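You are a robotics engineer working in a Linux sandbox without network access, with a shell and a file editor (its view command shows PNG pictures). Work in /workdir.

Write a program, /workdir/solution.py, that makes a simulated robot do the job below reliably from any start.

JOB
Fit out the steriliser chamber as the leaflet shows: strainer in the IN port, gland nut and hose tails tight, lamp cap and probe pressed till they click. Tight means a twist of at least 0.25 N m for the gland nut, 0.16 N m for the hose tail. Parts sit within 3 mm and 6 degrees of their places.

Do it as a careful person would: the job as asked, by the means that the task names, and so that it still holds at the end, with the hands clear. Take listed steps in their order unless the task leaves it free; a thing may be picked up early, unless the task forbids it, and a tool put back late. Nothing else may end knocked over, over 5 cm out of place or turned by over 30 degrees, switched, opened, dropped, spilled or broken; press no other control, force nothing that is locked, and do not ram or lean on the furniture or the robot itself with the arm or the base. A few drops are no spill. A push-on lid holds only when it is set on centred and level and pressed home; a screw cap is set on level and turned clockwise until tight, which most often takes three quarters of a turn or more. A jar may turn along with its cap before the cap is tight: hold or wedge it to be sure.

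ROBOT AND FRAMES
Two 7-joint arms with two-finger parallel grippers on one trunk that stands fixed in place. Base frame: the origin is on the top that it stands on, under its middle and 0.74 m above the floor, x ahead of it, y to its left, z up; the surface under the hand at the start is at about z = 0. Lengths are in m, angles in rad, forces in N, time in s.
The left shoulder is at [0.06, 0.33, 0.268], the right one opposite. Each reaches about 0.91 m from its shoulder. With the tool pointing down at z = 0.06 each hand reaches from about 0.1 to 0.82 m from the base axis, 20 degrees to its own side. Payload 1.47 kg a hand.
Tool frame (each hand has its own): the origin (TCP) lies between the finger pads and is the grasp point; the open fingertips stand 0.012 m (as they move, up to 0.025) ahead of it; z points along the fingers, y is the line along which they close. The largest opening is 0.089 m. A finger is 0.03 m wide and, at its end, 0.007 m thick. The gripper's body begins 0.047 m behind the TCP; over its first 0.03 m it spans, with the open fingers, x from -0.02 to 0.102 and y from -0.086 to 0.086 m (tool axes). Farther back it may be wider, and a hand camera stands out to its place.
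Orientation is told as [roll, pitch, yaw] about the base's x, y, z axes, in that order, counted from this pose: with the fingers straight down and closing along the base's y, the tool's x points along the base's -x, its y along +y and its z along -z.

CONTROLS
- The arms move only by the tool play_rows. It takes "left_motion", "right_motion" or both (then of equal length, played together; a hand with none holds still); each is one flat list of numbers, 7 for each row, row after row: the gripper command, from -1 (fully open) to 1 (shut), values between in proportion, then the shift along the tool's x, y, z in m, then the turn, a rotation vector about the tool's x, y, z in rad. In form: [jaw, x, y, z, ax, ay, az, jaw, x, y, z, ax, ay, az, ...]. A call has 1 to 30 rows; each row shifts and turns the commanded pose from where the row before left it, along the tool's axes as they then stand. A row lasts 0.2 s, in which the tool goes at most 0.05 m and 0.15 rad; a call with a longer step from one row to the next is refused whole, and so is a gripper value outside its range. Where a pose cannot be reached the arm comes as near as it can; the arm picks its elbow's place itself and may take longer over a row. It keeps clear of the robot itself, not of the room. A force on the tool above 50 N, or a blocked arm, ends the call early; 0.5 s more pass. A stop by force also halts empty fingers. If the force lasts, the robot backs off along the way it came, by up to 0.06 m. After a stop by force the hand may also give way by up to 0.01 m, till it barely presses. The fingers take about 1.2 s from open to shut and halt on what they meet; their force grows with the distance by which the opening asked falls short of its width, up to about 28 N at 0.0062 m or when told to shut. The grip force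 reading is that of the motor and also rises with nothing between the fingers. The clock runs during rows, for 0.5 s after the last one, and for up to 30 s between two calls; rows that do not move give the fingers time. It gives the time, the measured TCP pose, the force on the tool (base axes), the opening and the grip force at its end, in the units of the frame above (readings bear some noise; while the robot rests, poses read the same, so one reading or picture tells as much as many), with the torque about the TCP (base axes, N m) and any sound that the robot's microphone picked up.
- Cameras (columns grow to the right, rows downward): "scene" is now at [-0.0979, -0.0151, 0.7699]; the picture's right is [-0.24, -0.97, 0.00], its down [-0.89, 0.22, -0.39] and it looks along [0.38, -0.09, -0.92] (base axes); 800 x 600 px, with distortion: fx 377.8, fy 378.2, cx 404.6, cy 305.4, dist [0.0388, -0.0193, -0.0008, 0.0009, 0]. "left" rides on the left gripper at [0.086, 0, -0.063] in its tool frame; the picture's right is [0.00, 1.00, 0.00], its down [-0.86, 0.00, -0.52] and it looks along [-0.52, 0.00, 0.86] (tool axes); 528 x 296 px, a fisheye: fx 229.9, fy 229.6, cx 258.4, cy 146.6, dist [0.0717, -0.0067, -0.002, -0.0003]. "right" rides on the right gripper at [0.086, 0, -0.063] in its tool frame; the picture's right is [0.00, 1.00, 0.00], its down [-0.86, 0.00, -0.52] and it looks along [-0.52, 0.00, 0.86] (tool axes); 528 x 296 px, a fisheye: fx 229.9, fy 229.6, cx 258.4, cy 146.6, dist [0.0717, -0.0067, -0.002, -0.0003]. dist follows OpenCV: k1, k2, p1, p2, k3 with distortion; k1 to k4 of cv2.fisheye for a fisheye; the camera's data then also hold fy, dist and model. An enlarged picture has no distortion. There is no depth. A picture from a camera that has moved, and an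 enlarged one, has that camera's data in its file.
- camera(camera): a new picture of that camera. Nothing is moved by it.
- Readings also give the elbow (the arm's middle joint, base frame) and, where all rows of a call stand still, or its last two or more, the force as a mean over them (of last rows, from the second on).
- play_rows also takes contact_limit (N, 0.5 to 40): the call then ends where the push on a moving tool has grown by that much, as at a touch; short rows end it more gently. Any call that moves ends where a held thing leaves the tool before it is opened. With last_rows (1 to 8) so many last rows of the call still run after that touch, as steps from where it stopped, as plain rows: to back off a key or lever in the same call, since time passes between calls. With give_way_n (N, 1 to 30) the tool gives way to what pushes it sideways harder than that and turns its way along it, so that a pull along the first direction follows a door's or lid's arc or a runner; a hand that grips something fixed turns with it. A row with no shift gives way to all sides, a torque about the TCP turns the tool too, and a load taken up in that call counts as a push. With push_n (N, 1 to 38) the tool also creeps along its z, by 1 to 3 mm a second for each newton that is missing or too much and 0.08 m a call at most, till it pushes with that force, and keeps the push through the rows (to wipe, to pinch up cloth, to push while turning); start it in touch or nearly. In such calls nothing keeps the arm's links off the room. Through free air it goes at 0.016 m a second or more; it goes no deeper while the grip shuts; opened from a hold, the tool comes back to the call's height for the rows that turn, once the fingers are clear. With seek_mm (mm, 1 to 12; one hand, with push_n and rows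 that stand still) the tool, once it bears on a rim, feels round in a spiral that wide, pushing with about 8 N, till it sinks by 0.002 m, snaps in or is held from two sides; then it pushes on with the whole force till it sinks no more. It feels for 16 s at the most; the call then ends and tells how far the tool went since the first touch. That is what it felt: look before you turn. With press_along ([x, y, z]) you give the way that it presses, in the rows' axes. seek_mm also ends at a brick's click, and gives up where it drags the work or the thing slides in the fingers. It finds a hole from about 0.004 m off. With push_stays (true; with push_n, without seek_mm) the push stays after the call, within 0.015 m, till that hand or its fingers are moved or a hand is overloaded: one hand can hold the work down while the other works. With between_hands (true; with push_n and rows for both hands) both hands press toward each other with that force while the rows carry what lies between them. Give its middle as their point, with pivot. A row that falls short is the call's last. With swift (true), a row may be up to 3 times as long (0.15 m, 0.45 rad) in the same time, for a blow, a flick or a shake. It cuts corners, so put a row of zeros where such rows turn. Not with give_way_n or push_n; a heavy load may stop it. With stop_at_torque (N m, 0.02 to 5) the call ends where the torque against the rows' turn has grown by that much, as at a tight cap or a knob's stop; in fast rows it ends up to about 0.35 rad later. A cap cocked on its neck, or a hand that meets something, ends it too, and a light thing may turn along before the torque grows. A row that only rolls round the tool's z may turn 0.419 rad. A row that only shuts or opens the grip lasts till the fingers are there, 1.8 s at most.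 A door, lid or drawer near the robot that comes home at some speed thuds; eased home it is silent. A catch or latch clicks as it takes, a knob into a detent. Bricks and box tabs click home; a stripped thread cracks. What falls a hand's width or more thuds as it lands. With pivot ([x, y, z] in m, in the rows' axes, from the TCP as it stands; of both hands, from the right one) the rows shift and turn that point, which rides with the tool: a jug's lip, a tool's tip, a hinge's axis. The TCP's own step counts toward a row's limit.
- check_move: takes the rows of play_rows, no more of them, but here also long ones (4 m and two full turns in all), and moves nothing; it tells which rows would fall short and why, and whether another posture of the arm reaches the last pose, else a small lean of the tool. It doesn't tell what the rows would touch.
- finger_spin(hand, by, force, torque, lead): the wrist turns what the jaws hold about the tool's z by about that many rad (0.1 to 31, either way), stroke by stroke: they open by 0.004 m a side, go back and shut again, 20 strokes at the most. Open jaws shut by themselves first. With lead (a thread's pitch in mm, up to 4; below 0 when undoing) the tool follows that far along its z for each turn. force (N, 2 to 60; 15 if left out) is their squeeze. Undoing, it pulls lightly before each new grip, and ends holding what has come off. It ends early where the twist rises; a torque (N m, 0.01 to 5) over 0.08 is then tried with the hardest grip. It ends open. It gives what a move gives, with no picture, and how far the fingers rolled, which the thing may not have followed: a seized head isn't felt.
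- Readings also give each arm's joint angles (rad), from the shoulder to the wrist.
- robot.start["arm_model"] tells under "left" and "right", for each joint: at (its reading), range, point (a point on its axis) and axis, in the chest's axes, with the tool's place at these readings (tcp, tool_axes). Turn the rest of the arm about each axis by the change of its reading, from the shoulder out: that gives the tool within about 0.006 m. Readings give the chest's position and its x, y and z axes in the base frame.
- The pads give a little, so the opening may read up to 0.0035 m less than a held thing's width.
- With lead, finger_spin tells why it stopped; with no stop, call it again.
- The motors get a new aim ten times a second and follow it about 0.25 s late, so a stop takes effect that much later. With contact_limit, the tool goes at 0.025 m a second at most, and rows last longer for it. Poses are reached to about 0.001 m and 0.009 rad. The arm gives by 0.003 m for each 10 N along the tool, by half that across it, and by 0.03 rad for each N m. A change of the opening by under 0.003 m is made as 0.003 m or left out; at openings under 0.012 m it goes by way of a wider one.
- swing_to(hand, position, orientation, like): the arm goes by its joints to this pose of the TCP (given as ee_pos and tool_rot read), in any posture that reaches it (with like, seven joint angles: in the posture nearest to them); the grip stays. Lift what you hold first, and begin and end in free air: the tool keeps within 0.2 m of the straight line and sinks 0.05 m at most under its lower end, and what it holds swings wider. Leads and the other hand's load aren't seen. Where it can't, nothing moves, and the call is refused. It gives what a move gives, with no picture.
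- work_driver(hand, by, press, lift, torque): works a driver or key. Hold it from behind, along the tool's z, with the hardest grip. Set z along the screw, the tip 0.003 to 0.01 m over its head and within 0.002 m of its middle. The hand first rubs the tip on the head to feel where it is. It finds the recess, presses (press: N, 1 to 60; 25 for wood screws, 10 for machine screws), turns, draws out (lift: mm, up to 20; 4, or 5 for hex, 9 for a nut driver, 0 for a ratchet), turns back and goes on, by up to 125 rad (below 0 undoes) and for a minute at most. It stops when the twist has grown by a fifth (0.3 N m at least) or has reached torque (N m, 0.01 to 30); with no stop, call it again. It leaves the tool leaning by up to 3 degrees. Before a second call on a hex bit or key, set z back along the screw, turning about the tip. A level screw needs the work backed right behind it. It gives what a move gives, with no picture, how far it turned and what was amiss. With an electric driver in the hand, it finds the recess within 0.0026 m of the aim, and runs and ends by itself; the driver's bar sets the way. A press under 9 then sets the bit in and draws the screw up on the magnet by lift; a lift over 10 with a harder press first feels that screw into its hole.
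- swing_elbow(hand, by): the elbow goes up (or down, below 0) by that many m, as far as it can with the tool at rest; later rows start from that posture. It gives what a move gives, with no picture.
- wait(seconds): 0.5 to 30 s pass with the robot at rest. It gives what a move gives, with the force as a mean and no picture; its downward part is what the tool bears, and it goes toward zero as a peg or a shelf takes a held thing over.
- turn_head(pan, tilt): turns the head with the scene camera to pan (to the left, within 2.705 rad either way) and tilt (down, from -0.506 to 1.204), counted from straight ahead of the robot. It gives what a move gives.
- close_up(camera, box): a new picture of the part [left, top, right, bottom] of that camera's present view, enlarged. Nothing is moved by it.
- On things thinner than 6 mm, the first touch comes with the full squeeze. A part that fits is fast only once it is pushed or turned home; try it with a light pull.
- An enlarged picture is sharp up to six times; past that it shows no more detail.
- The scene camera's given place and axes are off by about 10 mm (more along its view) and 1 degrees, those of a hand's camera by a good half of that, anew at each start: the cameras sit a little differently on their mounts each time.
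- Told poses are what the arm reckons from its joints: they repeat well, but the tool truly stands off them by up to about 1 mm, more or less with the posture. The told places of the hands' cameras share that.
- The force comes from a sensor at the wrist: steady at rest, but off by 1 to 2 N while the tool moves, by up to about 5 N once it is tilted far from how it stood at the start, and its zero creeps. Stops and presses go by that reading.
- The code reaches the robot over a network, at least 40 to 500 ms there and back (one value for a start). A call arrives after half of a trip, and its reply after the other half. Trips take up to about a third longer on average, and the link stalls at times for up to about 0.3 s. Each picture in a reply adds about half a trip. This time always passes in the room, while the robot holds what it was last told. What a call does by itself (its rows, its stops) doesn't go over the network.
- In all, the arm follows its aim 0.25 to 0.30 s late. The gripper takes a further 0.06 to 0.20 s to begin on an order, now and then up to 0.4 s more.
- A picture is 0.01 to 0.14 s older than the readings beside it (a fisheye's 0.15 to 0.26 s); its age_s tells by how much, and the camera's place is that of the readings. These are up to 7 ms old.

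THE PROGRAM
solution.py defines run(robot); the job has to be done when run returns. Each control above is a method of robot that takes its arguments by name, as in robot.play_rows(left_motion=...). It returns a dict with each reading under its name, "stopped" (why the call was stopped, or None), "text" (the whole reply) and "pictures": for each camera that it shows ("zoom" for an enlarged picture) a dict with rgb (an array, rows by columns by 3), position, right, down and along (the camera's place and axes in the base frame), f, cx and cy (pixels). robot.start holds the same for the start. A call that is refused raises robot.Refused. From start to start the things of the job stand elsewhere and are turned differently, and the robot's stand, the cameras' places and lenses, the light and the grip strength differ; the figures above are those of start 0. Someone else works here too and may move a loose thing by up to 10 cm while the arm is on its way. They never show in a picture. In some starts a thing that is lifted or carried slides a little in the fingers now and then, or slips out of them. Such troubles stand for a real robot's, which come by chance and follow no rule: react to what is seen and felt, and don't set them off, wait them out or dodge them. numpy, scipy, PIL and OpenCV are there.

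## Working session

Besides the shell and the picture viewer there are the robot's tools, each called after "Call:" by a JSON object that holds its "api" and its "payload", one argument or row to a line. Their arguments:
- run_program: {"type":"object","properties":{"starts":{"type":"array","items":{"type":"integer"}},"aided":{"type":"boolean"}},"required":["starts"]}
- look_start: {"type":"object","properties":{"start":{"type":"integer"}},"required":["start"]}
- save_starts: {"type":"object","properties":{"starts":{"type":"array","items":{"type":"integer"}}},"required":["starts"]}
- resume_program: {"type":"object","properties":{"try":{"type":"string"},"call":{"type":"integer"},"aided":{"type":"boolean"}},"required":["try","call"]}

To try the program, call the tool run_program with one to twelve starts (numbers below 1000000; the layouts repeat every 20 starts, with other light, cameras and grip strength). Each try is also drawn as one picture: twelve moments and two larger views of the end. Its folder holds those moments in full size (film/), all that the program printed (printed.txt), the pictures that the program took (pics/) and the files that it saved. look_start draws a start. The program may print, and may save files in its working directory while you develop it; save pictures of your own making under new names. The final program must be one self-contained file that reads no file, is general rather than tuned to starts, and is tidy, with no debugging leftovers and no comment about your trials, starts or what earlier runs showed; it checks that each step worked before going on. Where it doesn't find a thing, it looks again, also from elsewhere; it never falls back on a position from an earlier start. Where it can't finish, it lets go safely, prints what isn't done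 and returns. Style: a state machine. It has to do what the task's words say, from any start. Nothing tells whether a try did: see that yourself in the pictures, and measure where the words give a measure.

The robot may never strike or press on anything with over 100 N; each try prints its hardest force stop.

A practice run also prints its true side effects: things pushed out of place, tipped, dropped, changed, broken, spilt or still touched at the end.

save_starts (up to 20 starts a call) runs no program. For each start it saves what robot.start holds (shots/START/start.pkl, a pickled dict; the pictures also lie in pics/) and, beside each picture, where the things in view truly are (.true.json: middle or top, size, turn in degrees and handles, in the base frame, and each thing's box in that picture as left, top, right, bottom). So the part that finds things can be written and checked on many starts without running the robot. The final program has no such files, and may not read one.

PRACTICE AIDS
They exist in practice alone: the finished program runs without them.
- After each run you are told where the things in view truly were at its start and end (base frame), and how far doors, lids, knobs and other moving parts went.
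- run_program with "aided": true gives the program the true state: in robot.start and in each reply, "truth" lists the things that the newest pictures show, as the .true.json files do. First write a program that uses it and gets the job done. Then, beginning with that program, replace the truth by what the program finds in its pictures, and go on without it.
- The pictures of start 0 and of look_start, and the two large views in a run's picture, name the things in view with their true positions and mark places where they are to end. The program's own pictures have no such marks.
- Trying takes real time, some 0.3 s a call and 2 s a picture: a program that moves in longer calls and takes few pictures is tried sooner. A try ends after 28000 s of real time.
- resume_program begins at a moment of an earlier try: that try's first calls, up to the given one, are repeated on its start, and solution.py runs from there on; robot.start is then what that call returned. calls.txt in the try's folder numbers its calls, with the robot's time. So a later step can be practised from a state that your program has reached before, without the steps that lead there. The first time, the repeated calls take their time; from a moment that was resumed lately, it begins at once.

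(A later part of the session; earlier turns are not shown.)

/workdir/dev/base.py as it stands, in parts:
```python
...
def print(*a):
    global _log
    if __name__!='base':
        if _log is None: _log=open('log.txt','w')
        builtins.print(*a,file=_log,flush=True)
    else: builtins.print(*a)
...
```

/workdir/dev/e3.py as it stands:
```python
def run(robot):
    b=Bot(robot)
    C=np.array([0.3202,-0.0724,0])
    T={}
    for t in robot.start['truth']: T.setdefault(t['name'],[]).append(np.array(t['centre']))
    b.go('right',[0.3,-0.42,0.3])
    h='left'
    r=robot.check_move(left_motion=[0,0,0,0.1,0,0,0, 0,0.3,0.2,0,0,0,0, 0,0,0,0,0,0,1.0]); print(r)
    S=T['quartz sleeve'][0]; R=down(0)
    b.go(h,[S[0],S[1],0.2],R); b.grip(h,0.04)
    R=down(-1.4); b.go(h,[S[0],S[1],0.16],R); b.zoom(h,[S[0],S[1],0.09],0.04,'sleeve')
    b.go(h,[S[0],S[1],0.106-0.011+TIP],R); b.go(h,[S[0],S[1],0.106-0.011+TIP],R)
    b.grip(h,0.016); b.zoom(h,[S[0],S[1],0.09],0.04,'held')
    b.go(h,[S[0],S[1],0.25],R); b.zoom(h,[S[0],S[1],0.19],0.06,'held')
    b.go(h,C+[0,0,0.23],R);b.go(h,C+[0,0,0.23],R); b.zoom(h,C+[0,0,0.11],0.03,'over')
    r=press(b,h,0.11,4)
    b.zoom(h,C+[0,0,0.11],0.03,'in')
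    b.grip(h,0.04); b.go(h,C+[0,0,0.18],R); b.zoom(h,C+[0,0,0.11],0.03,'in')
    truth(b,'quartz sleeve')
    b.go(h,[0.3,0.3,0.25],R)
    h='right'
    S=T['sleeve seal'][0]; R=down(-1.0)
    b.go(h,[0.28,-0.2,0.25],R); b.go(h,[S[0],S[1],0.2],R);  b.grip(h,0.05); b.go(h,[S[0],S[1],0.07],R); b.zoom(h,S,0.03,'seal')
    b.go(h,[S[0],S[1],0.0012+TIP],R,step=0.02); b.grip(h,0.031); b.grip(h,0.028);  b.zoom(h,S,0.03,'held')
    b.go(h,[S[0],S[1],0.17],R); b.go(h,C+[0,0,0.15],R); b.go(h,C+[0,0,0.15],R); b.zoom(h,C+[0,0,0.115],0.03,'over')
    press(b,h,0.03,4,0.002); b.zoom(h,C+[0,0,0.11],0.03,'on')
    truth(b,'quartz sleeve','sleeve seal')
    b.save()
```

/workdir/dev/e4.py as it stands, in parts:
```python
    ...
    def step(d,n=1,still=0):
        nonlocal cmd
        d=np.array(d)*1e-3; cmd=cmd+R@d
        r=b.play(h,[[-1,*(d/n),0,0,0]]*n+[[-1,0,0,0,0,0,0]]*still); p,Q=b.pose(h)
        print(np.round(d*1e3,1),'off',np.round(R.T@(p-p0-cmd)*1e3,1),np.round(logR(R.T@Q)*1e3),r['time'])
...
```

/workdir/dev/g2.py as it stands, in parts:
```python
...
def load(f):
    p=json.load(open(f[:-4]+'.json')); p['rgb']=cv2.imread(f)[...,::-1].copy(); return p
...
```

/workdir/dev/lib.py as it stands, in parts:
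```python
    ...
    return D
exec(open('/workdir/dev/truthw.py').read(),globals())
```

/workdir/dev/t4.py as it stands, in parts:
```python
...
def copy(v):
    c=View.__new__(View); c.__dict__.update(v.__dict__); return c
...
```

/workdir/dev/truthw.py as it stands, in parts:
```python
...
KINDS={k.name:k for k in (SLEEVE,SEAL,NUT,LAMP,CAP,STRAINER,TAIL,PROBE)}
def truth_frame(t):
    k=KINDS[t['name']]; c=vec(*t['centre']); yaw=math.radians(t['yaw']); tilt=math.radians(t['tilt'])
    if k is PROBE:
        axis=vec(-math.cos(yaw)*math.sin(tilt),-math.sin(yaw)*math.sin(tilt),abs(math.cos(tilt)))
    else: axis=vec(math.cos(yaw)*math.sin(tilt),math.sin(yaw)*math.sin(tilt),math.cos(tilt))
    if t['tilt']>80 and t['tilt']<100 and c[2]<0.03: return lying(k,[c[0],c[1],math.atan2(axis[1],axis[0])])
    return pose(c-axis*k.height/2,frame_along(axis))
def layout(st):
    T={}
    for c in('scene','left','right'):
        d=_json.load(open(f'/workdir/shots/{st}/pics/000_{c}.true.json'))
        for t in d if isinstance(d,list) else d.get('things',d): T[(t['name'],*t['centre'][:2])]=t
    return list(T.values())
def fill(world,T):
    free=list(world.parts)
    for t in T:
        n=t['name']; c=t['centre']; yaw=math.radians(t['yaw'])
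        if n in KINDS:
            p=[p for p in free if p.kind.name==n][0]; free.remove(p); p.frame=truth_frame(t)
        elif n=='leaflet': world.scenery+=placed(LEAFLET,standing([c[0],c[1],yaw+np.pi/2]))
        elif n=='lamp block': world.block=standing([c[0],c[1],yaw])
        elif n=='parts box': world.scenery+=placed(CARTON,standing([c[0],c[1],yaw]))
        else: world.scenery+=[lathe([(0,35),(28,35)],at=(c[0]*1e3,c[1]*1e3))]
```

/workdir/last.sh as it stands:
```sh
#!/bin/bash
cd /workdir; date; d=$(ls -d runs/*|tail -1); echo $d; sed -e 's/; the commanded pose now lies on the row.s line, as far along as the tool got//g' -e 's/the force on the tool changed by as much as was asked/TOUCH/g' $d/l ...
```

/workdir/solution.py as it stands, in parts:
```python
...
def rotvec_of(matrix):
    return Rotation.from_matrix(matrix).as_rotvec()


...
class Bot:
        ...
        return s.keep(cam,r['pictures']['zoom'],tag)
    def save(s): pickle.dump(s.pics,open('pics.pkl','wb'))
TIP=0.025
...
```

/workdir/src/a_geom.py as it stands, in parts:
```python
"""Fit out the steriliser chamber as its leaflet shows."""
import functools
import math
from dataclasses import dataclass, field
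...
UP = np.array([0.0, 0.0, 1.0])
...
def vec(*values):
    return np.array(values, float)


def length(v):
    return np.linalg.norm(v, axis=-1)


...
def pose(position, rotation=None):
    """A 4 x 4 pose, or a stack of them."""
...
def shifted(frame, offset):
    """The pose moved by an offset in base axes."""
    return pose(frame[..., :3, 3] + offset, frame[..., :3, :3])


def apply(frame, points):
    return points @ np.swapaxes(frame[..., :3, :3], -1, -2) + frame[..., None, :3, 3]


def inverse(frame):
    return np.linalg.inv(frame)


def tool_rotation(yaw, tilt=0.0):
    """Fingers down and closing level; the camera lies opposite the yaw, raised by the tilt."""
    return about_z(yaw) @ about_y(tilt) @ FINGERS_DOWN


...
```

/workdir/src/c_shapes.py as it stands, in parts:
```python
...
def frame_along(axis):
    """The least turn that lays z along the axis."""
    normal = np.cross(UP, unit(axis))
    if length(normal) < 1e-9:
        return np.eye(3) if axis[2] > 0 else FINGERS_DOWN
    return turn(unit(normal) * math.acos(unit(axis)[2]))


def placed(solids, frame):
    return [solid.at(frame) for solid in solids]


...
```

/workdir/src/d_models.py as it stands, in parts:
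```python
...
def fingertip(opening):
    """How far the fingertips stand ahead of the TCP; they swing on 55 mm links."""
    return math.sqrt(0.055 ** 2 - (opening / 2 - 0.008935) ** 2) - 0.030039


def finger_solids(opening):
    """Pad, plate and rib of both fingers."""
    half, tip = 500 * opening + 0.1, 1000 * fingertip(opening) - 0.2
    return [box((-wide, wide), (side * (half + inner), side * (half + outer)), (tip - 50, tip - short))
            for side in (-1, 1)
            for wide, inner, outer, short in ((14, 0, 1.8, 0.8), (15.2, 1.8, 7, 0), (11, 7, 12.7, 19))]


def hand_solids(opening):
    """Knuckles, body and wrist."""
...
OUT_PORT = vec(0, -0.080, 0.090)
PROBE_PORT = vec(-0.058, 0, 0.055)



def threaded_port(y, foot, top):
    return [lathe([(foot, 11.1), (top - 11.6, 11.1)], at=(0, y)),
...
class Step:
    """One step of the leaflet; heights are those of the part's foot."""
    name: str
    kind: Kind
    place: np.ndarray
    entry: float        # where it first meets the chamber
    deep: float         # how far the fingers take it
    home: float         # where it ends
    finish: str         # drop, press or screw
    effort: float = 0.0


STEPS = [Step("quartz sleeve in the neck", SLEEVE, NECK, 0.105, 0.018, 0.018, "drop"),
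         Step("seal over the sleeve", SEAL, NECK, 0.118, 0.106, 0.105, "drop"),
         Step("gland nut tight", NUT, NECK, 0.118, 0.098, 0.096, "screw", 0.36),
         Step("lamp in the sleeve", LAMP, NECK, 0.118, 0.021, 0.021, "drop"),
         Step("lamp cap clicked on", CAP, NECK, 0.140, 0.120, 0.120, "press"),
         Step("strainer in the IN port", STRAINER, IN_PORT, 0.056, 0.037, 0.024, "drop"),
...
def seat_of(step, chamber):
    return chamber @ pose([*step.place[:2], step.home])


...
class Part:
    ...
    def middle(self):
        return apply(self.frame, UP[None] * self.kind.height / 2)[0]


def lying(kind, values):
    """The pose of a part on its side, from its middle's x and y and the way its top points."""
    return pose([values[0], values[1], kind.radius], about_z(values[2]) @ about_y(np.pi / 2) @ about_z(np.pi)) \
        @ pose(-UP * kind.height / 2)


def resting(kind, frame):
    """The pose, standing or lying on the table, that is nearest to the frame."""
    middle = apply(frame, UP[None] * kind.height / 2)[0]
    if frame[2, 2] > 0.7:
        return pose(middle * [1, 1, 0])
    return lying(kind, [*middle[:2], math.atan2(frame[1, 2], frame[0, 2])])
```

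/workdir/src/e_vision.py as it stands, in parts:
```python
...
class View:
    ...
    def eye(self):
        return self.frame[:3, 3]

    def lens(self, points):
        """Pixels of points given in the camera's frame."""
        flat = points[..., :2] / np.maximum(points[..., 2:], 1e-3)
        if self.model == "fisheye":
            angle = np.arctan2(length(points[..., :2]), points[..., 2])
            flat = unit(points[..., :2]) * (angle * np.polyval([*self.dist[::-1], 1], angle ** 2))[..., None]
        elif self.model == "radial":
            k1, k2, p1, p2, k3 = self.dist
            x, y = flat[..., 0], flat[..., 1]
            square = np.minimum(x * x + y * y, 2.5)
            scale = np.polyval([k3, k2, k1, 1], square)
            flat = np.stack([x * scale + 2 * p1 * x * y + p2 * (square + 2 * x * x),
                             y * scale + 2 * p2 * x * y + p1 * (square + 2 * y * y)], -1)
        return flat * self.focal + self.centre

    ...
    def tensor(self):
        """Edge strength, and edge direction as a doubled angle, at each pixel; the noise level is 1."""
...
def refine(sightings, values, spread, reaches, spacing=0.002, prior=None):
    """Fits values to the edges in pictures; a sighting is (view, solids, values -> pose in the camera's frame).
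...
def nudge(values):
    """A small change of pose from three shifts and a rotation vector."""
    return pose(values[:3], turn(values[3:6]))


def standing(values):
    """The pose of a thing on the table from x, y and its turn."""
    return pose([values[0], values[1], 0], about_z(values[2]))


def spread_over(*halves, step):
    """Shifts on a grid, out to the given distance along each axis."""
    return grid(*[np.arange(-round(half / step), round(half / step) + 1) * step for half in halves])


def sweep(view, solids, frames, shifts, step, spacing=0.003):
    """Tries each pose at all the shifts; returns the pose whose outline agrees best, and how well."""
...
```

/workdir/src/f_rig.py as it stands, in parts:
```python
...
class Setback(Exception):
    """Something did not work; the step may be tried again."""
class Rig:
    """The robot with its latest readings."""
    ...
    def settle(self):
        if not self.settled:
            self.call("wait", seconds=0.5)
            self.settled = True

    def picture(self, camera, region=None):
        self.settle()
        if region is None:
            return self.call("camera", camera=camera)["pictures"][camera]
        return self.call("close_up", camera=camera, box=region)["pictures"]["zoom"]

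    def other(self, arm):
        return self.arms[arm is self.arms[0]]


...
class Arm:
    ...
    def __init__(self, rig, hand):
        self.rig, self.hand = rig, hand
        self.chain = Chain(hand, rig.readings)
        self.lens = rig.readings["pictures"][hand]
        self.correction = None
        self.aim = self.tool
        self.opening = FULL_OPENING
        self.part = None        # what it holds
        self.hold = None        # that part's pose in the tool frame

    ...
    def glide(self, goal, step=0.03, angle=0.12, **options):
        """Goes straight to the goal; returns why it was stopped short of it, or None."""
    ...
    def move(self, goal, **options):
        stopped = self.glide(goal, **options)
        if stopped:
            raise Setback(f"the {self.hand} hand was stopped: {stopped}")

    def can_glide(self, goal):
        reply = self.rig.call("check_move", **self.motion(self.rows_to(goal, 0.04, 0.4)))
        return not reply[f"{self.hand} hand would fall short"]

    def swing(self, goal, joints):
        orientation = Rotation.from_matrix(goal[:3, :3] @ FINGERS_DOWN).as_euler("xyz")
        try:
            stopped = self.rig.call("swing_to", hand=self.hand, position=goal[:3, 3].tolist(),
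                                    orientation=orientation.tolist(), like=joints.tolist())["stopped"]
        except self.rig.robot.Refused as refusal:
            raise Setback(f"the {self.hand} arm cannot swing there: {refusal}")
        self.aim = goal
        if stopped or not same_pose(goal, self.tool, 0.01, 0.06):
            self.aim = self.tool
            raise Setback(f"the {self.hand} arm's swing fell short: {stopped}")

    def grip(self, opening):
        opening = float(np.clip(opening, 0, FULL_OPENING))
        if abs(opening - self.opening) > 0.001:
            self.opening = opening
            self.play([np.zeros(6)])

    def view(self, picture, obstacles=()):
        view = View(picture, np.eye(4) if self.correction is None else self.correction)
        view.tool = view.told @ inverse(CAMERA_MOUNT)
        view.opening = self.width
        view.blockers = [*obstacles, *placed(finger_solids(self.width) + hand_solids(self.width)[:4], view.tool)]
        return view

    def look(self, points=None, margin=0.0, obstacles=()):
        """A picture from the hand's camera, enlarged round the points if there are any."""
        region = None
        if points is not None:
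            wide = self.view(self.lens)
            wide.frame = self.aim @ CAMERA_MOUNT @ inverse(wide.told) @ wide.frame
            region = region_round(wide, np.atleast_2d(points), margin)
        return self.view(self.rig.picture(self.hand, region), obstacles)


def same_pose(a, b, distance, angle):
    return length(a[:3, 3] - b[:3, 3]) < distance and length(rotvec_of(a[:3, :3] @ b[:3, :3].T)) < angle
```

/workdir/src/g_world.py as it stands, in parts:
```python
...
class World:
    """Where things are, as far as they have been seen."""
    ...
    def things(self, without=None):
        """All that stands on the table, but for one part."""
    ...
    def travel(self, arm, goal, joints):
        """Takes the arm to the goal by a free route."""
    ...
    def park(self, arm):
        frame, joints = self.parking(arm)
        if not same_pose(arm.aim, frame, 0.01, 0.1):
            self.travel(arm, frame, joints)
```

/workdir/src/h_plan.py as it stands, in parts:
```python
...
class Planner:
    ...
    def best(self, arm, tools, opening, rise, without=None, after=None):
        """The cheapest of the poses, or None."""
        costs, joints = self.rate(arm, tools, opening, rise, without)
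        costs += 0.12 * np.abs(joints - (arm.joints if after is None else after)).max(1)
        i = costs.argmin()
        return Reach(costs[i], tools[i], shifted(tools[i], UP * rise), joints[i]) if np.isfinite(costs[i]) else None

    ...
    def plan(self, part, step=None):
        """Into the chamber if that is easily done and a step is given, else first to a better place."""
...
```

View /workdir/start0/pics/000_scene.png

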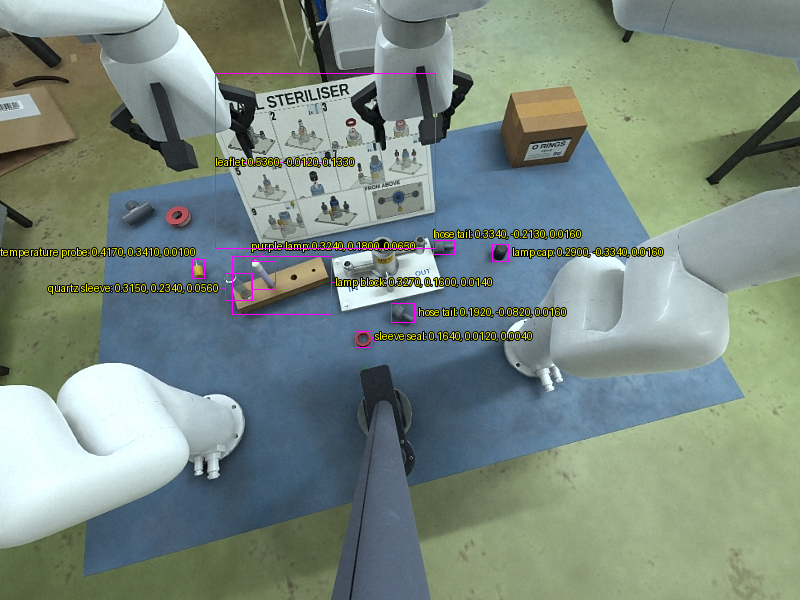

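```bash
cd /workdir; python3 - <<'E'
import re
s=open('src/e_vision.py').read()
s=s.replace('''    def lens(self, points):''','''    def behind(self, solids):
        """The same view with more things that may hide others."""
        self.tensor()
        view = copy.copy(self)
        view.blockers = [*self.blockers, *solids]
        return view

    def lens(self, points):''')
open('src/e_vision.py','w').write(s)
s=open('src/a_geom.py').read()
s=s.replace('import functools\n','import copy\nimport enum\nimport functools\n')
open('src/a_geom.py','w').write(s)
s=open('src/f_rig.py').read()
s=s.replace('''        self.correction = None
''','''        self.correction = None  # how the camera sits on its mount
        self.chamber = None     # the chamber's pose as this arm reckons it
''')
s=s.replace('''    def view(self, picture, obstacles=()):''','''    def view(self, picture):''').replace('''        view.opening = self.width
        view.blockers = [*obstacles, *placed(finger_solids(self.width) + hand_solids(self.width)[:4], view.tool)]
''','''        view.blockers = placed(finger_solids(self.width) + hand_solids(self.width)[:4], view.tool)
''').replace('margin=0.0, obstacles=()):','margin=0.0):').replace('region), obstacles)','region))')
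open('src/f_rig.py','w').write(s)
E
cat > src/i_eyes.py <<'E'


# ---------------------------------------------------------------- measuring with the hands' cameras

class Missing(Setback):
    """The part is not where it was thought to be."""


def axis_points(kind, frame):
    return apply(frame, np.outer([0, kind.height], UP))


class Eyes:
    def __init__(self, world):
        self.world = world

    def face_chamber(self, arm, yaws, tilts, distance, opening):
        """Takes the arm to where its camera looks at the chamber from one of the given sides."""
        target = self.world.chamber[:3, 3] + UP * 0.05
        rotations = np.array([tool_rotation(yaw, tilt) for yaw in yaws for tilt in tilts])
        cameras = rotations @ CAMERA_MOUNT[:3, :3]
        tools = pose(target - distance * cameras[:, :, 2], cameras) @ inverse(CAMERA_MOUNT)
        reach = Planner(self.world).best(arm, tools, opening, 0.0)
        if not reach:
            raise Setback(f"the {arm.hand} hand cannot look at the chamber")
        arm.grip(opening)
        self.world.travel(arm, reach.tool, reach.joints)
        return target

    def calibrate(self, arm):
        """Finds how the camera sits, from the fingers and the chamber seen from two sides."""
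        spread = vec(0.02, 0.02, 0.2, 0.005, 0.005, 0.008, 0.01, 0.01, 0.01)
        prior = np.r_[self.world.chamber[:2, 3], math.atan2(*self.world.chamber[1::-1, 0]), np.zeros(6)]
        values, sightings, side = prior.copy(), [], arm.chain.side
        arm.correction = None

        def see(view, solids, relative):
            view.frame = view.told @ nudge(values[3:])
            sightings.append((view, solids, relative))

        for yaws, tilts, distance, opening in ((vec(0, -0.25 * side), (0.4,), 0.28, 0.03),
                                               (side * vec(1.3, 1.6), (0, -0.2), 0.24, 0.01)):
            target = self.face_chamber(arm, yaws, tilts, distance, opening)
            view, fingers = arm.look(target, 0.13), finger_solids(arm.width)
            close = arm.look(apply(arm.aim, UP[None] * 0.012), 0.04)
            close.blockers = close.blockers[len(fingers):]
            first = not sightings
            if first:
                shifts = spread_over(0.014, 0.014, 0.022, step=0.002) @ close.frame[:3, :3].T
                found, _ = sweep(close, fingers, [close.tool], shifts, 0.002, 0.002)
                values[3:6] = (close.tool - found)[:3, 3] @ close.frame[:3, :3]
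            see(close, fingers, lambda v: inverse(CAMERA_MOUNT @ nudge(v[3:])))
            values, _ = refine(sightings, values, spread, [0.002, 0.001], prior=prior)
            see(view, CHAMBER, lambda v, told=view.told: inverse(told @ nudge(v[3:])) @ standing(v))
            if first:
                turned = [standing(prior + vec(0, 0, yaw, *np.zeros(6))) for yaw in np.arange(-0.15, 0.16, 0.03)]
                found, _ = sweep(view, CHAMBER, turned, spread_over(0.036, 0.036, 0, step=0.004), 0.004, 0.005)
                values[:3] = *found[:2, 3], math.atan2(*found[1::-1, 0])
            values, share = refine(sightings, values, spread, [0.005, 0.003, 0.002, 0.001, 0.0008], prior=prior)
        arm.correction, arm.chamber = nudge(values[3:]), standing(values)
        self.world.chamber = arm.chamber
        return share

    def locate(self, arm, part, reach=0.016):
        """Looks closely at a part near where it is thought to rest, and notes its pose."""
        kind, frame = part.kind, part.frame
        view = arm.look(axis_points(kind, frame), kind.radius + reach + 0.005).behind(self.world.things(part))
        if part.upright:
            frames = [frame]

            def at(values):
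                return pose(values[:3])
        else:
            bearing = math.atan2(frame[1, 2], frame[0, 2])
            frames = [lying(kind, [*part.middle[:2], bearing + change]) for change in np.arange(-0.45, 0.46, 0.09)]

            def at(values):
                return shifted(lying(kind, values[[0, 1, 3]]), UP * values[2])
        found, score = sweep(view, kind.solids, frames, spread_over(reach, reach, 0, step=0.0015), 0.0015, 0.0015)
        values = np.r_[found[:3, 3], 0] if part.upright else np.r_[axis_points(kind, found).mean(0)[:2], 0,
                                                                  math.atan2(found[1, 2], found[0, 2])]
        values, share = refine([(view, kind.solids, lambda v: inverse(view.frame) @ at(v))], values,
                               vec(0.005, 0.005, 0.0005, 0.1), [0.002, 0.001, 0.0007], 0.001)
        part.frame = shifted(at(values), UP * (frame[2, 3] - at(values)[2, 3]))
        return score, share

    def fitted(self, chamber):
        """The chamber's solids with the parts in it, in its own frame."""
        return CHAMBER + [solid for step, part in zip(STEPS, self.world.parts) if part.fitted
                          for solid in placed(part.kind.solids, seat_of(step, np.eye(4)))]

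    def measure(self, arm, step):
        """With a part held over its place: how it lies in the hand, and where the place is."""
        kind, chamber = arm.part.kind, arm.chamber
        place = apply(chamber, vec(*step.place[:2], step.entry)[None])
        view = arm.look(np.vstack([axis_points(kind, arm.aim @ arm.hold), place - UP * 0.02]), kind.radius + 0.012)
        built = self.fitted(chamber)
        pads = pose(UP * (fingertip(kind.width) - 0.006))
        on_part = view.behind(placed(built, chamber))
        on_chamber = view.behind(placed(kind.solids, view.tool @ arm.hold))

        def hold(values):
            return pads @ nudge(values) @ inverse(pads) @ arm.hold

        def mouth(values):
            return shifted(chamber, values[:3])
        to_camera = inverse(view.frame)
        shift, chamber_share = refine([(on_chamber, built, lambda v: to_camera @ mouth(v))], np.zeros(3),
                                      vec(0.002, 0.002, 0.0007), [0.003, 0.0015, 0.0008], 0.001)
        slip, share = refine([(on_part, kind.solids, lambda v: to_camera @ view.tool @ hold(v))], np.zeros(6),
                             vec(0.002, 0.0006, 0.0007, 0.005, 0.02, 0.005), [0.003, 0.0015, 0.0008], 0.001)
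        arm.hold = hold(slip)
        return place[0] + shift
E
cat > src/j_hands.py <<'E'


# ---------------------------------------------------------------- what the hands do

def feel_to(arm, goal, limit=4.0):
    """Goes slowly to the goal; returns why it was stopped on the way, or None."""
    return arm.glide(goal, step=0.004, contact_limit=limit)


def rise(arm, height):
    arm.move(shifted(arm.aim, UP * height))


class Hands:
    def __init__(self, world, eyes):
        self.world, self.eyes = world, eyes

    def take(self, part, plan):
        arm, kind, expected = plan.arm, part.kind, part.frame
        arm.grip(plan.opening)
        self.world.travel(arm, plan.take.above, plan.take.joints)
        self.eyes.locate(arm, part)
        tool = part.frame @ inverse(expected) @ plan.take.tool
        if not same_pose(tool, plan.take.tool, 0.008, 0.15):
            raise Setback(f"the {kind.name} lies elsewhere than was thought")
        arm.move(shifted(tool, UP * 0.05))
        if feel_to(arm, tool):
            rise(arm, 0.05)
            raise Setback(f"the fingers met something on the way to the {kind.name}")
        if kind is SEAL:
            arm.grip(kind.width + 0.005)
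        arm.grip(kind.width - kind.squeeze)
        if abs(arm.width - kind.width) > 0.003:
            arm.grip(plan.opening)
            rise(arm, 0.05)
            raise Setback(f"the fingers did not close on the {kind.name}")
        arm.part, arm.hold = part, inverse(plan.grasp)
        rise(arm, 0.06)

    @staticmethod
    def let_go(arm):
        arm.part.frame = arm.tool @ arm.hold
        arm.grip(arm.part.kind.width + 0.008)
        arm.part = None

    def set_down(self, plan):
        arm, part = plan.arm, plan.arm.part
        self.world.travel(arm, plan.put.above, plan.put.joints)
        arm.move(shifted(plan.put.tool, UP * 0.015))
        feel_to(arm, shifted(plan.put.tool, UP * -0.002), 2.5)
        self.let_go(arm)
        part.frame = resting(part.kind, part.frame)
        part.moves += 1
        rise(arm, 0.05)

    @staticmethod
    def upright_at(arm, foot):
        """The aim that stands the held part upright with its foot at the point."""
        held = arm.tool @ arm.hold
        return pose(foot, frame_along(held[:3, 2]).T @ held[:3, :3]) @ inverse(held) @ arm.aim

    def insert(self, step, plan):
        arm = plan.arm
        self.world.travel(arm, plan.put.above, plan.put.joints)
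        for attempt in range(3):
            for _ in range(2):
                mouth = self.eyes.measure(arm, step)
                goal = self.upright_at(arm, mouth + UP * 0.004)
                near = length((goal - arm.aim)[:2, 3]) < 0.001
                arm.move(goal)
                if near:
                    break
            feel_to(arm, shifted(goal, UP * (step.deep - step.entry - 0.004)))
            arm.rig.settle()
            short = (arm.tool @ arm.hold)[2, 3] - (mouth[2] + step.deep - step.entry)
            if short < step.slack:
                return
            arm.move(shifted(goal, UP * 0.004))
        raise Setback(f"the {step.kind.name} does not go in")
E
grep -n "sound\|click" -r runs/*/log.txt runs/*/printed.txt 2>/dev/null | head -5; python3 - <<'E'
import pickle
s=pickle.load(open('/workdir/shots/0/start.pkl','rb')); print(list(s.keys()))
E
grep -h "fall short" -r runs/*/printed.txt runs/*/log.txt | head -3 | cut -c1-600; head -5 runs/011_start0/calls.txt | cut -c1-300
```

```text
['stopped', 'text', 'time', 'left_ee_pos', 'left_tool_rot', 'left_contact_force', 'left_wrist_torque', 'left_grip_width', 'left_finger_force', 'left_joint angles', 'left_elbow', 'right_ee_pos', 'right_tool_rot', 'right_contact_force', 'right_wrist_torque', 'right_grip_width', 'right_finger_force', 'right_joint angles', 'right_elbow', 'chest position', 'chest axes', 'head pan, tilt', 'pictures', 'arm_model']
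{'stopped': None, 'text': "left hand would fall short: row 2, 3 (row 2: the arm would meet the robot's body; short by 0.111 m and 0.0 rad; no clear posture reaches the last pose from here)", 'left hand would fall short': "row 2, 3 (row 2: the arm would meet the robot's body; short by 0.111 m and 0.0 rad; no clear posture reaches the last pose from here)", 'truth': [{'name': 'quartz sleeve', 'centre': [0.315, 0.234, 0.056], 'size': [0.022, 0.022, 0.1], 'yaw': -81.0, 'tilt': 0, 'foot_top_z': [0.006, 0.106]}, {'name': 'sleeve seal', 'centre': [0.164, 0.012, 0.004], 'size': [0.033, 0.033, 0.008], 
1 6.6 s swing_to
2 7.6 s swing_to
3 13.9 s swing_to
4 18.6 s swing_to
5 24.1 s swing_to
```

```bash
cd /workdir; python3 - <<'E'
s=open('src/f_rig.py').read()
s=s.replace('''        return not reply[f"{self.hand} hand would fall short"]''','''        return "short by" not in reply["text"]''')
open('src/f_rig.py','w').write(s)
s=open('src/d_models.py').read()
s=s.replace('''    effort: float = 0.0
''','''    effort: float = 0.0
    slack: float = 0.003
''')
s=s.replace('''PROBE_PORT = vec(-0.058, 0, 0.055)



''','''PROBE_PORT = vec(-0.058, 0, 0.055)


''')
open('src/d_models.py','w').write(s)
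E
cat > dev/harness.py <<'E'


# ================================================================ DEV HARNESS
import os, sys, time, pickle, builtins, traceback, json as _json
np.set_printoptions(precision=4, suppress=True, linewidth=200)
exec(open('/workdir/dev/truthw.py').read(), globals())
_log = open('log.txt', 'w'); _pics = open('pics.pkl', 'wb')
D = dict(n=0, pic=0, truth=[], tag='', t0=time.time())
def log(*a): builtins.print(*a, file=_log, flush=True)
def mm(v): return np.round(np.asarray(v) * 1e3, 1)
_call = Rig.call
def call(self, control, **k):
    try: r = _call(self, control, **k)
    except Exception as e:
        D['n'] += 1; log('  #', D['n'], control, 'REFUSED', e); raise
    D['n'] += 1
    if r.get('truth') and control in ('camera', 'close_up'): D['truth'] = r['truth']
    h = k.get('hand') or ('left' if 'left_motion' in k else 'right' if 'right_motion' in k else None)
    extra = [l for l in r['text'].split('\n') if not l.startswith(('left_', 'right_', 'chest', 'head', 'time'))]
    extra = ' | '.join(extra).replace("; the commanded pose now lies on the row's line, as far along as the tool got", '').replace('the force on the tool changed by as much as was asked', 'TOUCH')
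    opts = {a: b for a, b in k.items() if not a.endswith('motion') and a not in ('hand', 'position', 'orientation', 'like')}
    if h and control != 'check_move':
        rows = np.reshape(k.get(h + '_motion', []), (-1, 7))
        log('  #', D['n'], r.get('time'), control[:5], h[0], (len(rows), mm(rows[:, 1:4].sum(0)).tolist(), rows[:, 4:].sum(0).round(2).tolist()) if len(rows) else '', opts or '',
            'p', mm(r[h + '_ee_pos']).tolist(), r[h + '_tool_rot'], 'F', r[h + '_contact_force'], 'T', r[h + '_wrist_torque'], 'w', r[h + '_grip_width'], r[h + '_finger_force'], extra)
    elif control not in ('wait', 'close_up', 'camera'): log('  #', D['n'], control, opts or '', extra[:200])
    if control in ('camera', 'close_up'):
        p = dict(next(iter(r['pictures'].values()))); p['jpg'] = cv2.imencode('.png', p.pop('rgb'))[1]
        arm = {a.hand: a for a in self.arms}.get(k['camera'])
        w = D.get('world')
        p.update(cam=k['camera'], tag=D['tag'] + ':' + '>'.join(f.name for f in traceback.extract_stack()[-6:-2] if f.name not in('look','picture','wrapped')), truth=r.get('truth'), n=D['n'],
                 state={a: b for a, b in self.readings.items() if a not in ('pictures', 'text', 'truth', 'arm_model')},
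                 correction=arm and arm.correction, chamber=arm and arm.chamber, hold=arm and arm.part and arm.hold, held=arm and arm.part and arm.part.kind.name,
                 parts=w and [(q.kind.name, q.frame, q.fitted) for q in w.parts], block=w and w.block)
        pickle.dump(p, _pics); _pics.flush(); log('  # pic', D['pic'], 'call', D['n'], p['tag']); D['pic'] += 1
    return r
Rig.call = call
def traced(cls, name, after=None):
    f = getattr(cls, name)
    def wrapped(*a, **k):
        t = time.process_time(); out = f(*a, **k)
        if after: after(out, *a, **k)
        return out
    setattr(cls, name, wrapped)
def true_of(part):
    c = [t for t in D['truth'] if t['name'] == part.kind.name]
    return min(c, key=lambda t: length(vec(*t['centre']) - part.middle)) if c else None
def _loc(out, eyes, arm, part, *a, **k):
    t = true_of(part)
    log('LOCATE', part.kind.name, np.round(out, 2), mm(part.middle), 'err', t and (mm(part.middle - t['centre']), t['yaw'], t['tilt']), 'bearing', round(math.degrees(math.atan2(part.frame[1, 2], part.frame[0, 2])), 1))
    if t and D.get('cheat') and length((part.middle - t['centre'])[:2]) > 0.0035:
        log('  CHEAT'); part.frame = truth_frame(t)
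traced(Eyes, 'locate', _loc)
traced(Eyes, 'calibrate', lambda out, eyes, arm: log('CAL', arm.hand, round(out, 2), mm(arm.correction[:3, 3]), rotvec_of(arm.correction[:3, :3]), mm(arm.chamber[:3, 3]), round(math.atan2(*arm.chamber[1::-1, 0]), 4)))
def _meas(out, eyes, arm, step):
    f = arm.tool @ arm.hold; t = true_of(Part(arm.part.kind, f))
    log('MEASURE', step.name, 'mouth-nominal', mm(out - apply(arm.chamber, vec(*step.place[:2], step.entry)[None])[0]), 'foot-mouth', mm(f[:3, 3] - out), 'axis', f[:3, 2].round(3),
        'hold', mm(arm.hold[:3, 3]), 'est-true', t and (mm(Part(arm.part.kind, f).middle - t['centre']), t['tilt']))
traced(Eyes, 'measure', _meas)
traced(Planner, 'plan', lambda p, planner, part, step=None: log('PLAN', part.kind.name, p.arm.hand, 'tilt', round(math.atan2(p.grasp[2, 0], -p.grasp[2, 2]), 2), 'cost', round(p.cost, 1), 'fits', p.fits, 'take', mm(p.take.tool[:3, 3]), 'put', mm(p.put.tool[:3, 3])))
def which_layout(robot):
    now = {t['name']: vec(*t['centre']) for t in robot.start['truth']}
    def miss(st):
        T = {t['name']: vec(*t['centre']) for t in layout(st)}
        return sum(length(T[n] - now[n]) for n in ('leaflet', 'lamp block') if n in T and n in now)
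    return min(range(20), key=miss)
def aided_survey(world, robot):
    st = which_layout(robot); log('layout', st); fill(world, layout(st))
    world.chamber = pose([*pickle.load(open('/workdir/dev/CH.pkl', 'rb'))[st], 0])
def checkpoint(world, name):
    rig = world.rig
    pickle.dump(dict(n=D['n'], start={k: v for k, v in rig.robot.start.items()} if 'start' not in D else D['start'], chamber=world.chamber, block=world.block,
                     scenery=[(type(s).__name__, vars(s)) for s in world.scenery], parts=[(p.frame, p.fitted, p.moves) for p in world.parts],
                     arms=[dict(correction=a.correction, chamber=a.chamber, aim=a.aim, opening=a.opening, hold=a.hold, part=a.part and world.parts.index(a.part)) for a in rig.arms]),
                open(f'cp_{D["n"]}.pkl', 'wb'))
    log('CHECKPOINT', name, D['n'])
def restore(robot, path):
    c = pickle.load(open(path, 'rb')); now = robot.start; D['start'] = c['start']; D['n'] = c['n']
    class R:
        start = c['start']; Refused = robot.Refused
        def __getattr__(s, k): return getattr(robot, k)
    rig = Rig(R()); rig.readings.update({k: v for k, v in now.items() if k != 'pictures'}); w = World(rig); w.chamber, w.block = c['chamber'], c['block']
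    w.scenery = [globals()[n](**v) for n, v in c['scenery']]
    for p, (p.frame, p.fitted, p.moves) in ((p, v) for p, v in zip(w.parts, c['parts'])): pass
    for a, v in zip(rig.arms, c['arms']):
        vars(a).update(v); a.part = None if v['part'] is None else w.parts[v['part']]
    D['world'] = w; rig.settled = False
    return w
def tell_truth(world, names=None):
    world.rig.picture('scene')
    log('TRUE', [(t['name'], t['centre'], t['yaw'], t['tilt'], t['foot_top_z']) for t in D['truth'] if (t['name'] in KINDS and length(vec(*t['centre'])[:2] - world.chamber[:2, 3]) < 0.1 and t['centre'][2] > 0.03)])
E
python3 - <<'E'
s=open('/workdir/dev/harness.py').read()
s=s.replace("    for p, (p.frame, p.fitted, p.moves) in ((p, v) for p, v in zip(w.parts, c['parts'])): pass\n","    for p, v in zip(w.parts, c['parts']): p.frame, p.fitted, p.moves = v\n")
open('/workdir/dev/harness.py','w').write(s)
E
cat > dev/x1.py <<'E'
def bring(world, hands, planner, i):
    step, part = STEPS[i], world.parts[i]; D['tag'] = part.kind.name.split()[-1]
    for k in range(6):
        try:
            plan = planner.plan(part, step); world.park(world.rig.other(plan.arm))
            hands.take(part, plan)
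        except Setback as e:
            log('SETBACK', e); continue
        if plan.fits: return plan
        hands.set_down(plan)
def after(world, arm, step):
    rise(arm, 0.03); arm.look(apply(arm.chamber, vec(*step.place[:2], step.home + step.kind.height / 2)[None]), 0.04)
    log('TRUE', [(t['name'], t['centre'], t['yaw'], t['tilt'], t['foot_top_z']) for t in D['truth'] if t['name'] == step.kind.name])
def run(robot):
    rig = Rig(robot); world = World(rig); D['world'] = world; D['cheat'] = True
    aided_survey(world, robot); eyes = Eyes(world); hands = Hands(world, eyes); planner = Planner(world)
    for arm in rig.arms: world.park(arm)
    for arm in rig.arms:
        eyes.calibrate(arm); world.park(arm)
    checkpoint(world, 'calibrated')
    for i in range(3):
        plan = bring(world, hands, planner, i); arm = plan.arm; step = STEPS[i]
        try: hands.insert(step, plan)
        except Setback as e: log('SETBACK', e); return
        checkpoint(world, 'in ' + step.name)
        if i == 2: break
        part = arm.part; hands.let_go(arm); part.fitted = True; part.frame = seat_of(step, world.chamber)
        after(world, arm, step)
E
cat > mk.sh <<'E'
#!/bin/bash
cd /workdir; cat src/[a-y]_*.py dev/harness.py "$@" > solution.py; python3 -c "import ast;ast.parse(open('solution.py').read())" && wc -l solution.py
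E
chmod +x mk.sh; ./mk.sh dev/x1.py
```

```text
1423 solution.py
```

Call:
{"api": "run_program", "payload": {
  "starts": [0,1,2,3],
  "aided": true
}}

```text
start 0: the program ran to its end; ended at 179 s after 108 calls; force stops 1, the hardest at 50 N; side effects: uv gland is still touched; picture: runs/012_start0/film.png
truly, at the start (base frame, m): quartz sleeve middle [0.315, 0.234, 0.056], turned -81.0 degrees; sleeve seal middle [0.164, 0.012, 0.004], turned -90.0 degrees; purple lamp middle [0.324, 0.18, 0.065], turned -81.0 degrees; inlet strainer middle [0.093, 0.019, 0.016], turned 146.0 degrees; gland nut middle [0.183, -0.458, 0.011], turned 147.0 degrees; lamp cap middle [0.29, -0.334, 0.016], turned 112.0 degrees; hose tail middle [0.334, -0.213, 0.016], turned -102.0 degrees; hose tail middle [0.192, -0.082, 0.016], turned -137.0 degrees; temperature probe middle [0.417, 0.341, 0.01], turned 9.0 degrees; leaflet middle [0.536, -0.012, 0.133], turned -90.0 degrees; lamp block middle [0.327, 0.16, 0.014], turned -81.0 degrees
truly, at the end (base frame, m): quartz sleeve middle [0.32, -0.069, 0.068], turned -88.0 degrees; sleeve seal middle [0.188, 0.1, 0.004], turned -89.0 degrees; purple lamp middle [0.324, 0.18, 0.065], turned -81.0 degrees; inlet strainer middle [0.093, 0.019, 0.016], turned 146.0 degrees; gland nut middle [0.32, -0.07, 0.114], turned -75.0 degrees; lamp cap middle [0.29, -0.334, 0.016], turned 112.0 degrees; hose tail middle [0.334, -0.213, 0.016], turned -102.0 degrees; hose tail middle [0.192, -0.082, 0.016], turned -137.0 degrees; temperature probe middle [0.417, 0.341, 0.01], turned 9.0 degrees; leaflet middle [0.536, -0.012, 0.133], turned -90.0 degrees; lamp block middle [0.327, 0.16, 0.014], turned -81.0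 degrees

start 1: the program ran to its end; ended at 111 s after 74 calls; force stops 0; side effects: none; picture: runs/012_start1/film.png
truly, at the start (base frame, m): quartz sleeve middle [0.375, 0.306, 0.056], turned -107.0 degrees; sleeve seal middle [0.199, -0.053, 0.004], turned -15.0 degrees; purple lamp middle [0.359, 0.254, 0.065], turned -107.0 degrees; inlet strainer middle [0.216, 0.127, 0.016], turned 122.0 degrees; gland nut middle [0.38, -0.275, 0.011], turned -50.0 degrees; lamp cap middle [0.442, -0.189, 0.016], turned 148.0 degrees; hose tail middle [0.079, -0.086, 0.016], turned -119.0 degrees; hose tail middle [0.315, -0.36, 0.016], turned -166.0 degrees; temperature probe middle [0.218, 0.01, 0.01], turned 10.0 degrees; lamp block middle [0.353, 0.235, 0.014], turned -107.0 degrees; leaflet middle [0.598, 0.039, 0.133], turned -87.0 degrees
truly, at the end (base frame, m): quartz sleeve middle [0.37, -0.02, 0.068], turned 179.0 degrees; sleeve seal middle [0.369, -0.017, 0.117], turned -1.0 degrees; purple lamp middle [0.359, 0.254, 0.065], turned -107.0 degrees; inlet strainer middle [0.216, 0.127, 0.016], turned 122.0 degrees; gland nut middle [0.38, -0.275, 0.011], turned -50.0 degrees; lamp cap middle [0.442, -0.189, 0.016], turned 148.0 degrees; hose tail middle [0.079, -0.086, 0.016], turned -119.0 degrees; hose tail middle [0.315, -0.36, 0.016], turned -166.0 degrees; temperature probe middle [0.218, 0.01, 0.01], turned 10.0 degrees; leaflet middle [0.598, 0.039, 0.133], turned -87.0 degrees; lamp block middle [0.353, 0.235, 0.014], turned -107.0 degrees

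start 2: the program crashed; ended at 115 s after 72 calls; force stops 0; side effects: none; picture: runs/012_start2/film.png
truly, at the start (base frame, m): quartz sleeve middle [0.299, 0.241, 0.056], turned -113.0 degrees; sleeve seal middle [0.092, -0.051, 0.004], turned -86.0 degrees; purple lamp middle [0.277, 0.19, 0.065], turned -113.0 degrees; inlet strainer middle [0.173, 0.113, 0.016], turned -166.0 degrees; gland nut middle [0.261, -0.225, 0.011], turned -98.0 degrees; lamp cap middle [0.168, -0.143, 0.016], turned 165.0 degrees; hose tail middle [0.03, -0.093, 0.016], turned -32.0 degrees; hose tail middle [0.292, -0.332, 0.016], turned -22.0 degrees; temperature probe middle [0.12, 0.121, 0.01], turned -81.0 degrees; leaflet middle [0.469, 0.029, 0.133], turned -87.0 degrees; lamp block middle [0.27, 0.172, 0.014], turned -113.0 degrees; thread tape middle [0.52, 0.38, 0.008], turned -90.0 degrees; pipe tee middle [0.558, 0.474, 0.013], turned -60.0 degrees
truly, at the end (base frame, m): quartz sleeve middle [0.269, -0.07, 0.068], turned -92.0 degrees; sleeve seal middle [0.167, -0.009, 0.004], turned -9.0 degrees; purple lamp middle [0.277, 0.19, 0.065], turned -113.0 degrees; inlet strainer middle [0.173, 0.113, 0.016], turned -166.0 degrees; gland nut middle [0.261, -0.225, 0.011], turned -98.0 degrees; lamp cap middle [0.168, -0.143, 0.016], turned 165.0 degrees; hose tail middle [0.03, -0.093, 0.016], turned -32.0 degrees; hose tail middle [0.292, -0.332, 0.016], turned -22.0 degrees; temperature probe middle [0.12, 0.121, 0.01], turned -81.0 degrees; parts box middle [0.53, -0.53, 0.058], turned -96.0 degrees
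Traceback (most recent call last):
  File "solution.py", line 1417, in run
    plan = bring(world, hands, planner, i); arm = plan.arm; step = STEPS[i]
                                                  ^^^^^^^^
AttributeError: 'NoneType' object has no attribute 'arm'

start 3: the program ran to its end; ended at 159 s after 89 calls; force stops 0; side effects: none; picture: runs/012_start3/film.png
truly, at the start (base frame, m): quartz sleeve middle [0.417, 0.253, 0.056], turned -115.0 degrees; sleeve seal middle [0.468, 0.026, 0.004], turned 119.0 degrees; purple lamp middle [0.394, 0.203, 0.065], turned -115.0 degrees; inlet strainer middle [0.471, -0.057, 0.016], turned -139.0 degrees; gland nut middle [0.249, -0.166, 0.011], turned -81.0 degrees; lamp cap middle [0.32, -0.424, 0.016], turned 112.0 degrees; hose tail middle [0.305, -0.249, 0.016], turned -58.0 degrees; hose tail middle [0.402, -0.324, 0.016], turned -119.0 degrees; temperature probe middle [0.153, 0.035, 0.01], turned -173.0 degrees; lamp block middle [0.386, 0.185, 0.014], turned -115.0 degrees; leaflet middle [0.614, -0.089, 0.133], turned -87.0 degrees
truly, at the end (base frame, m): quartz sleeve middle [0.369, -0.071, 0.068], turned -165.0 degrees; sleeve seal middle [0.37, -0.071, 0.109], turned 134.0 degrees; purple lamp middle [0.394, 0.203, 0.065], turned -115.0 degrees; inlet strainer middle [0.471, -0.057, 0.016], turned -139.0 degrees; gland nut middle [0.249, -0.166, 0.011], turned -81.0 degrees; lamp cap middle [0.32, -0.424, 0.016], turned 112.0 degrees; hose tail middle [0.305, -0.249, 0.016], turned -58.0 degrees; hose tail middle [0.402, -0.324, 0.016], turned -119.0 degrees; temperature probe middle [0.153, 0.035, 0.01], turned -173.0 degrees; leaflet middle [0.614, -0.089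, 0.133], turned -87.0 degrees; lamp block middle [0.386, 0.185, 0.014], turned -115.0 degrees
```

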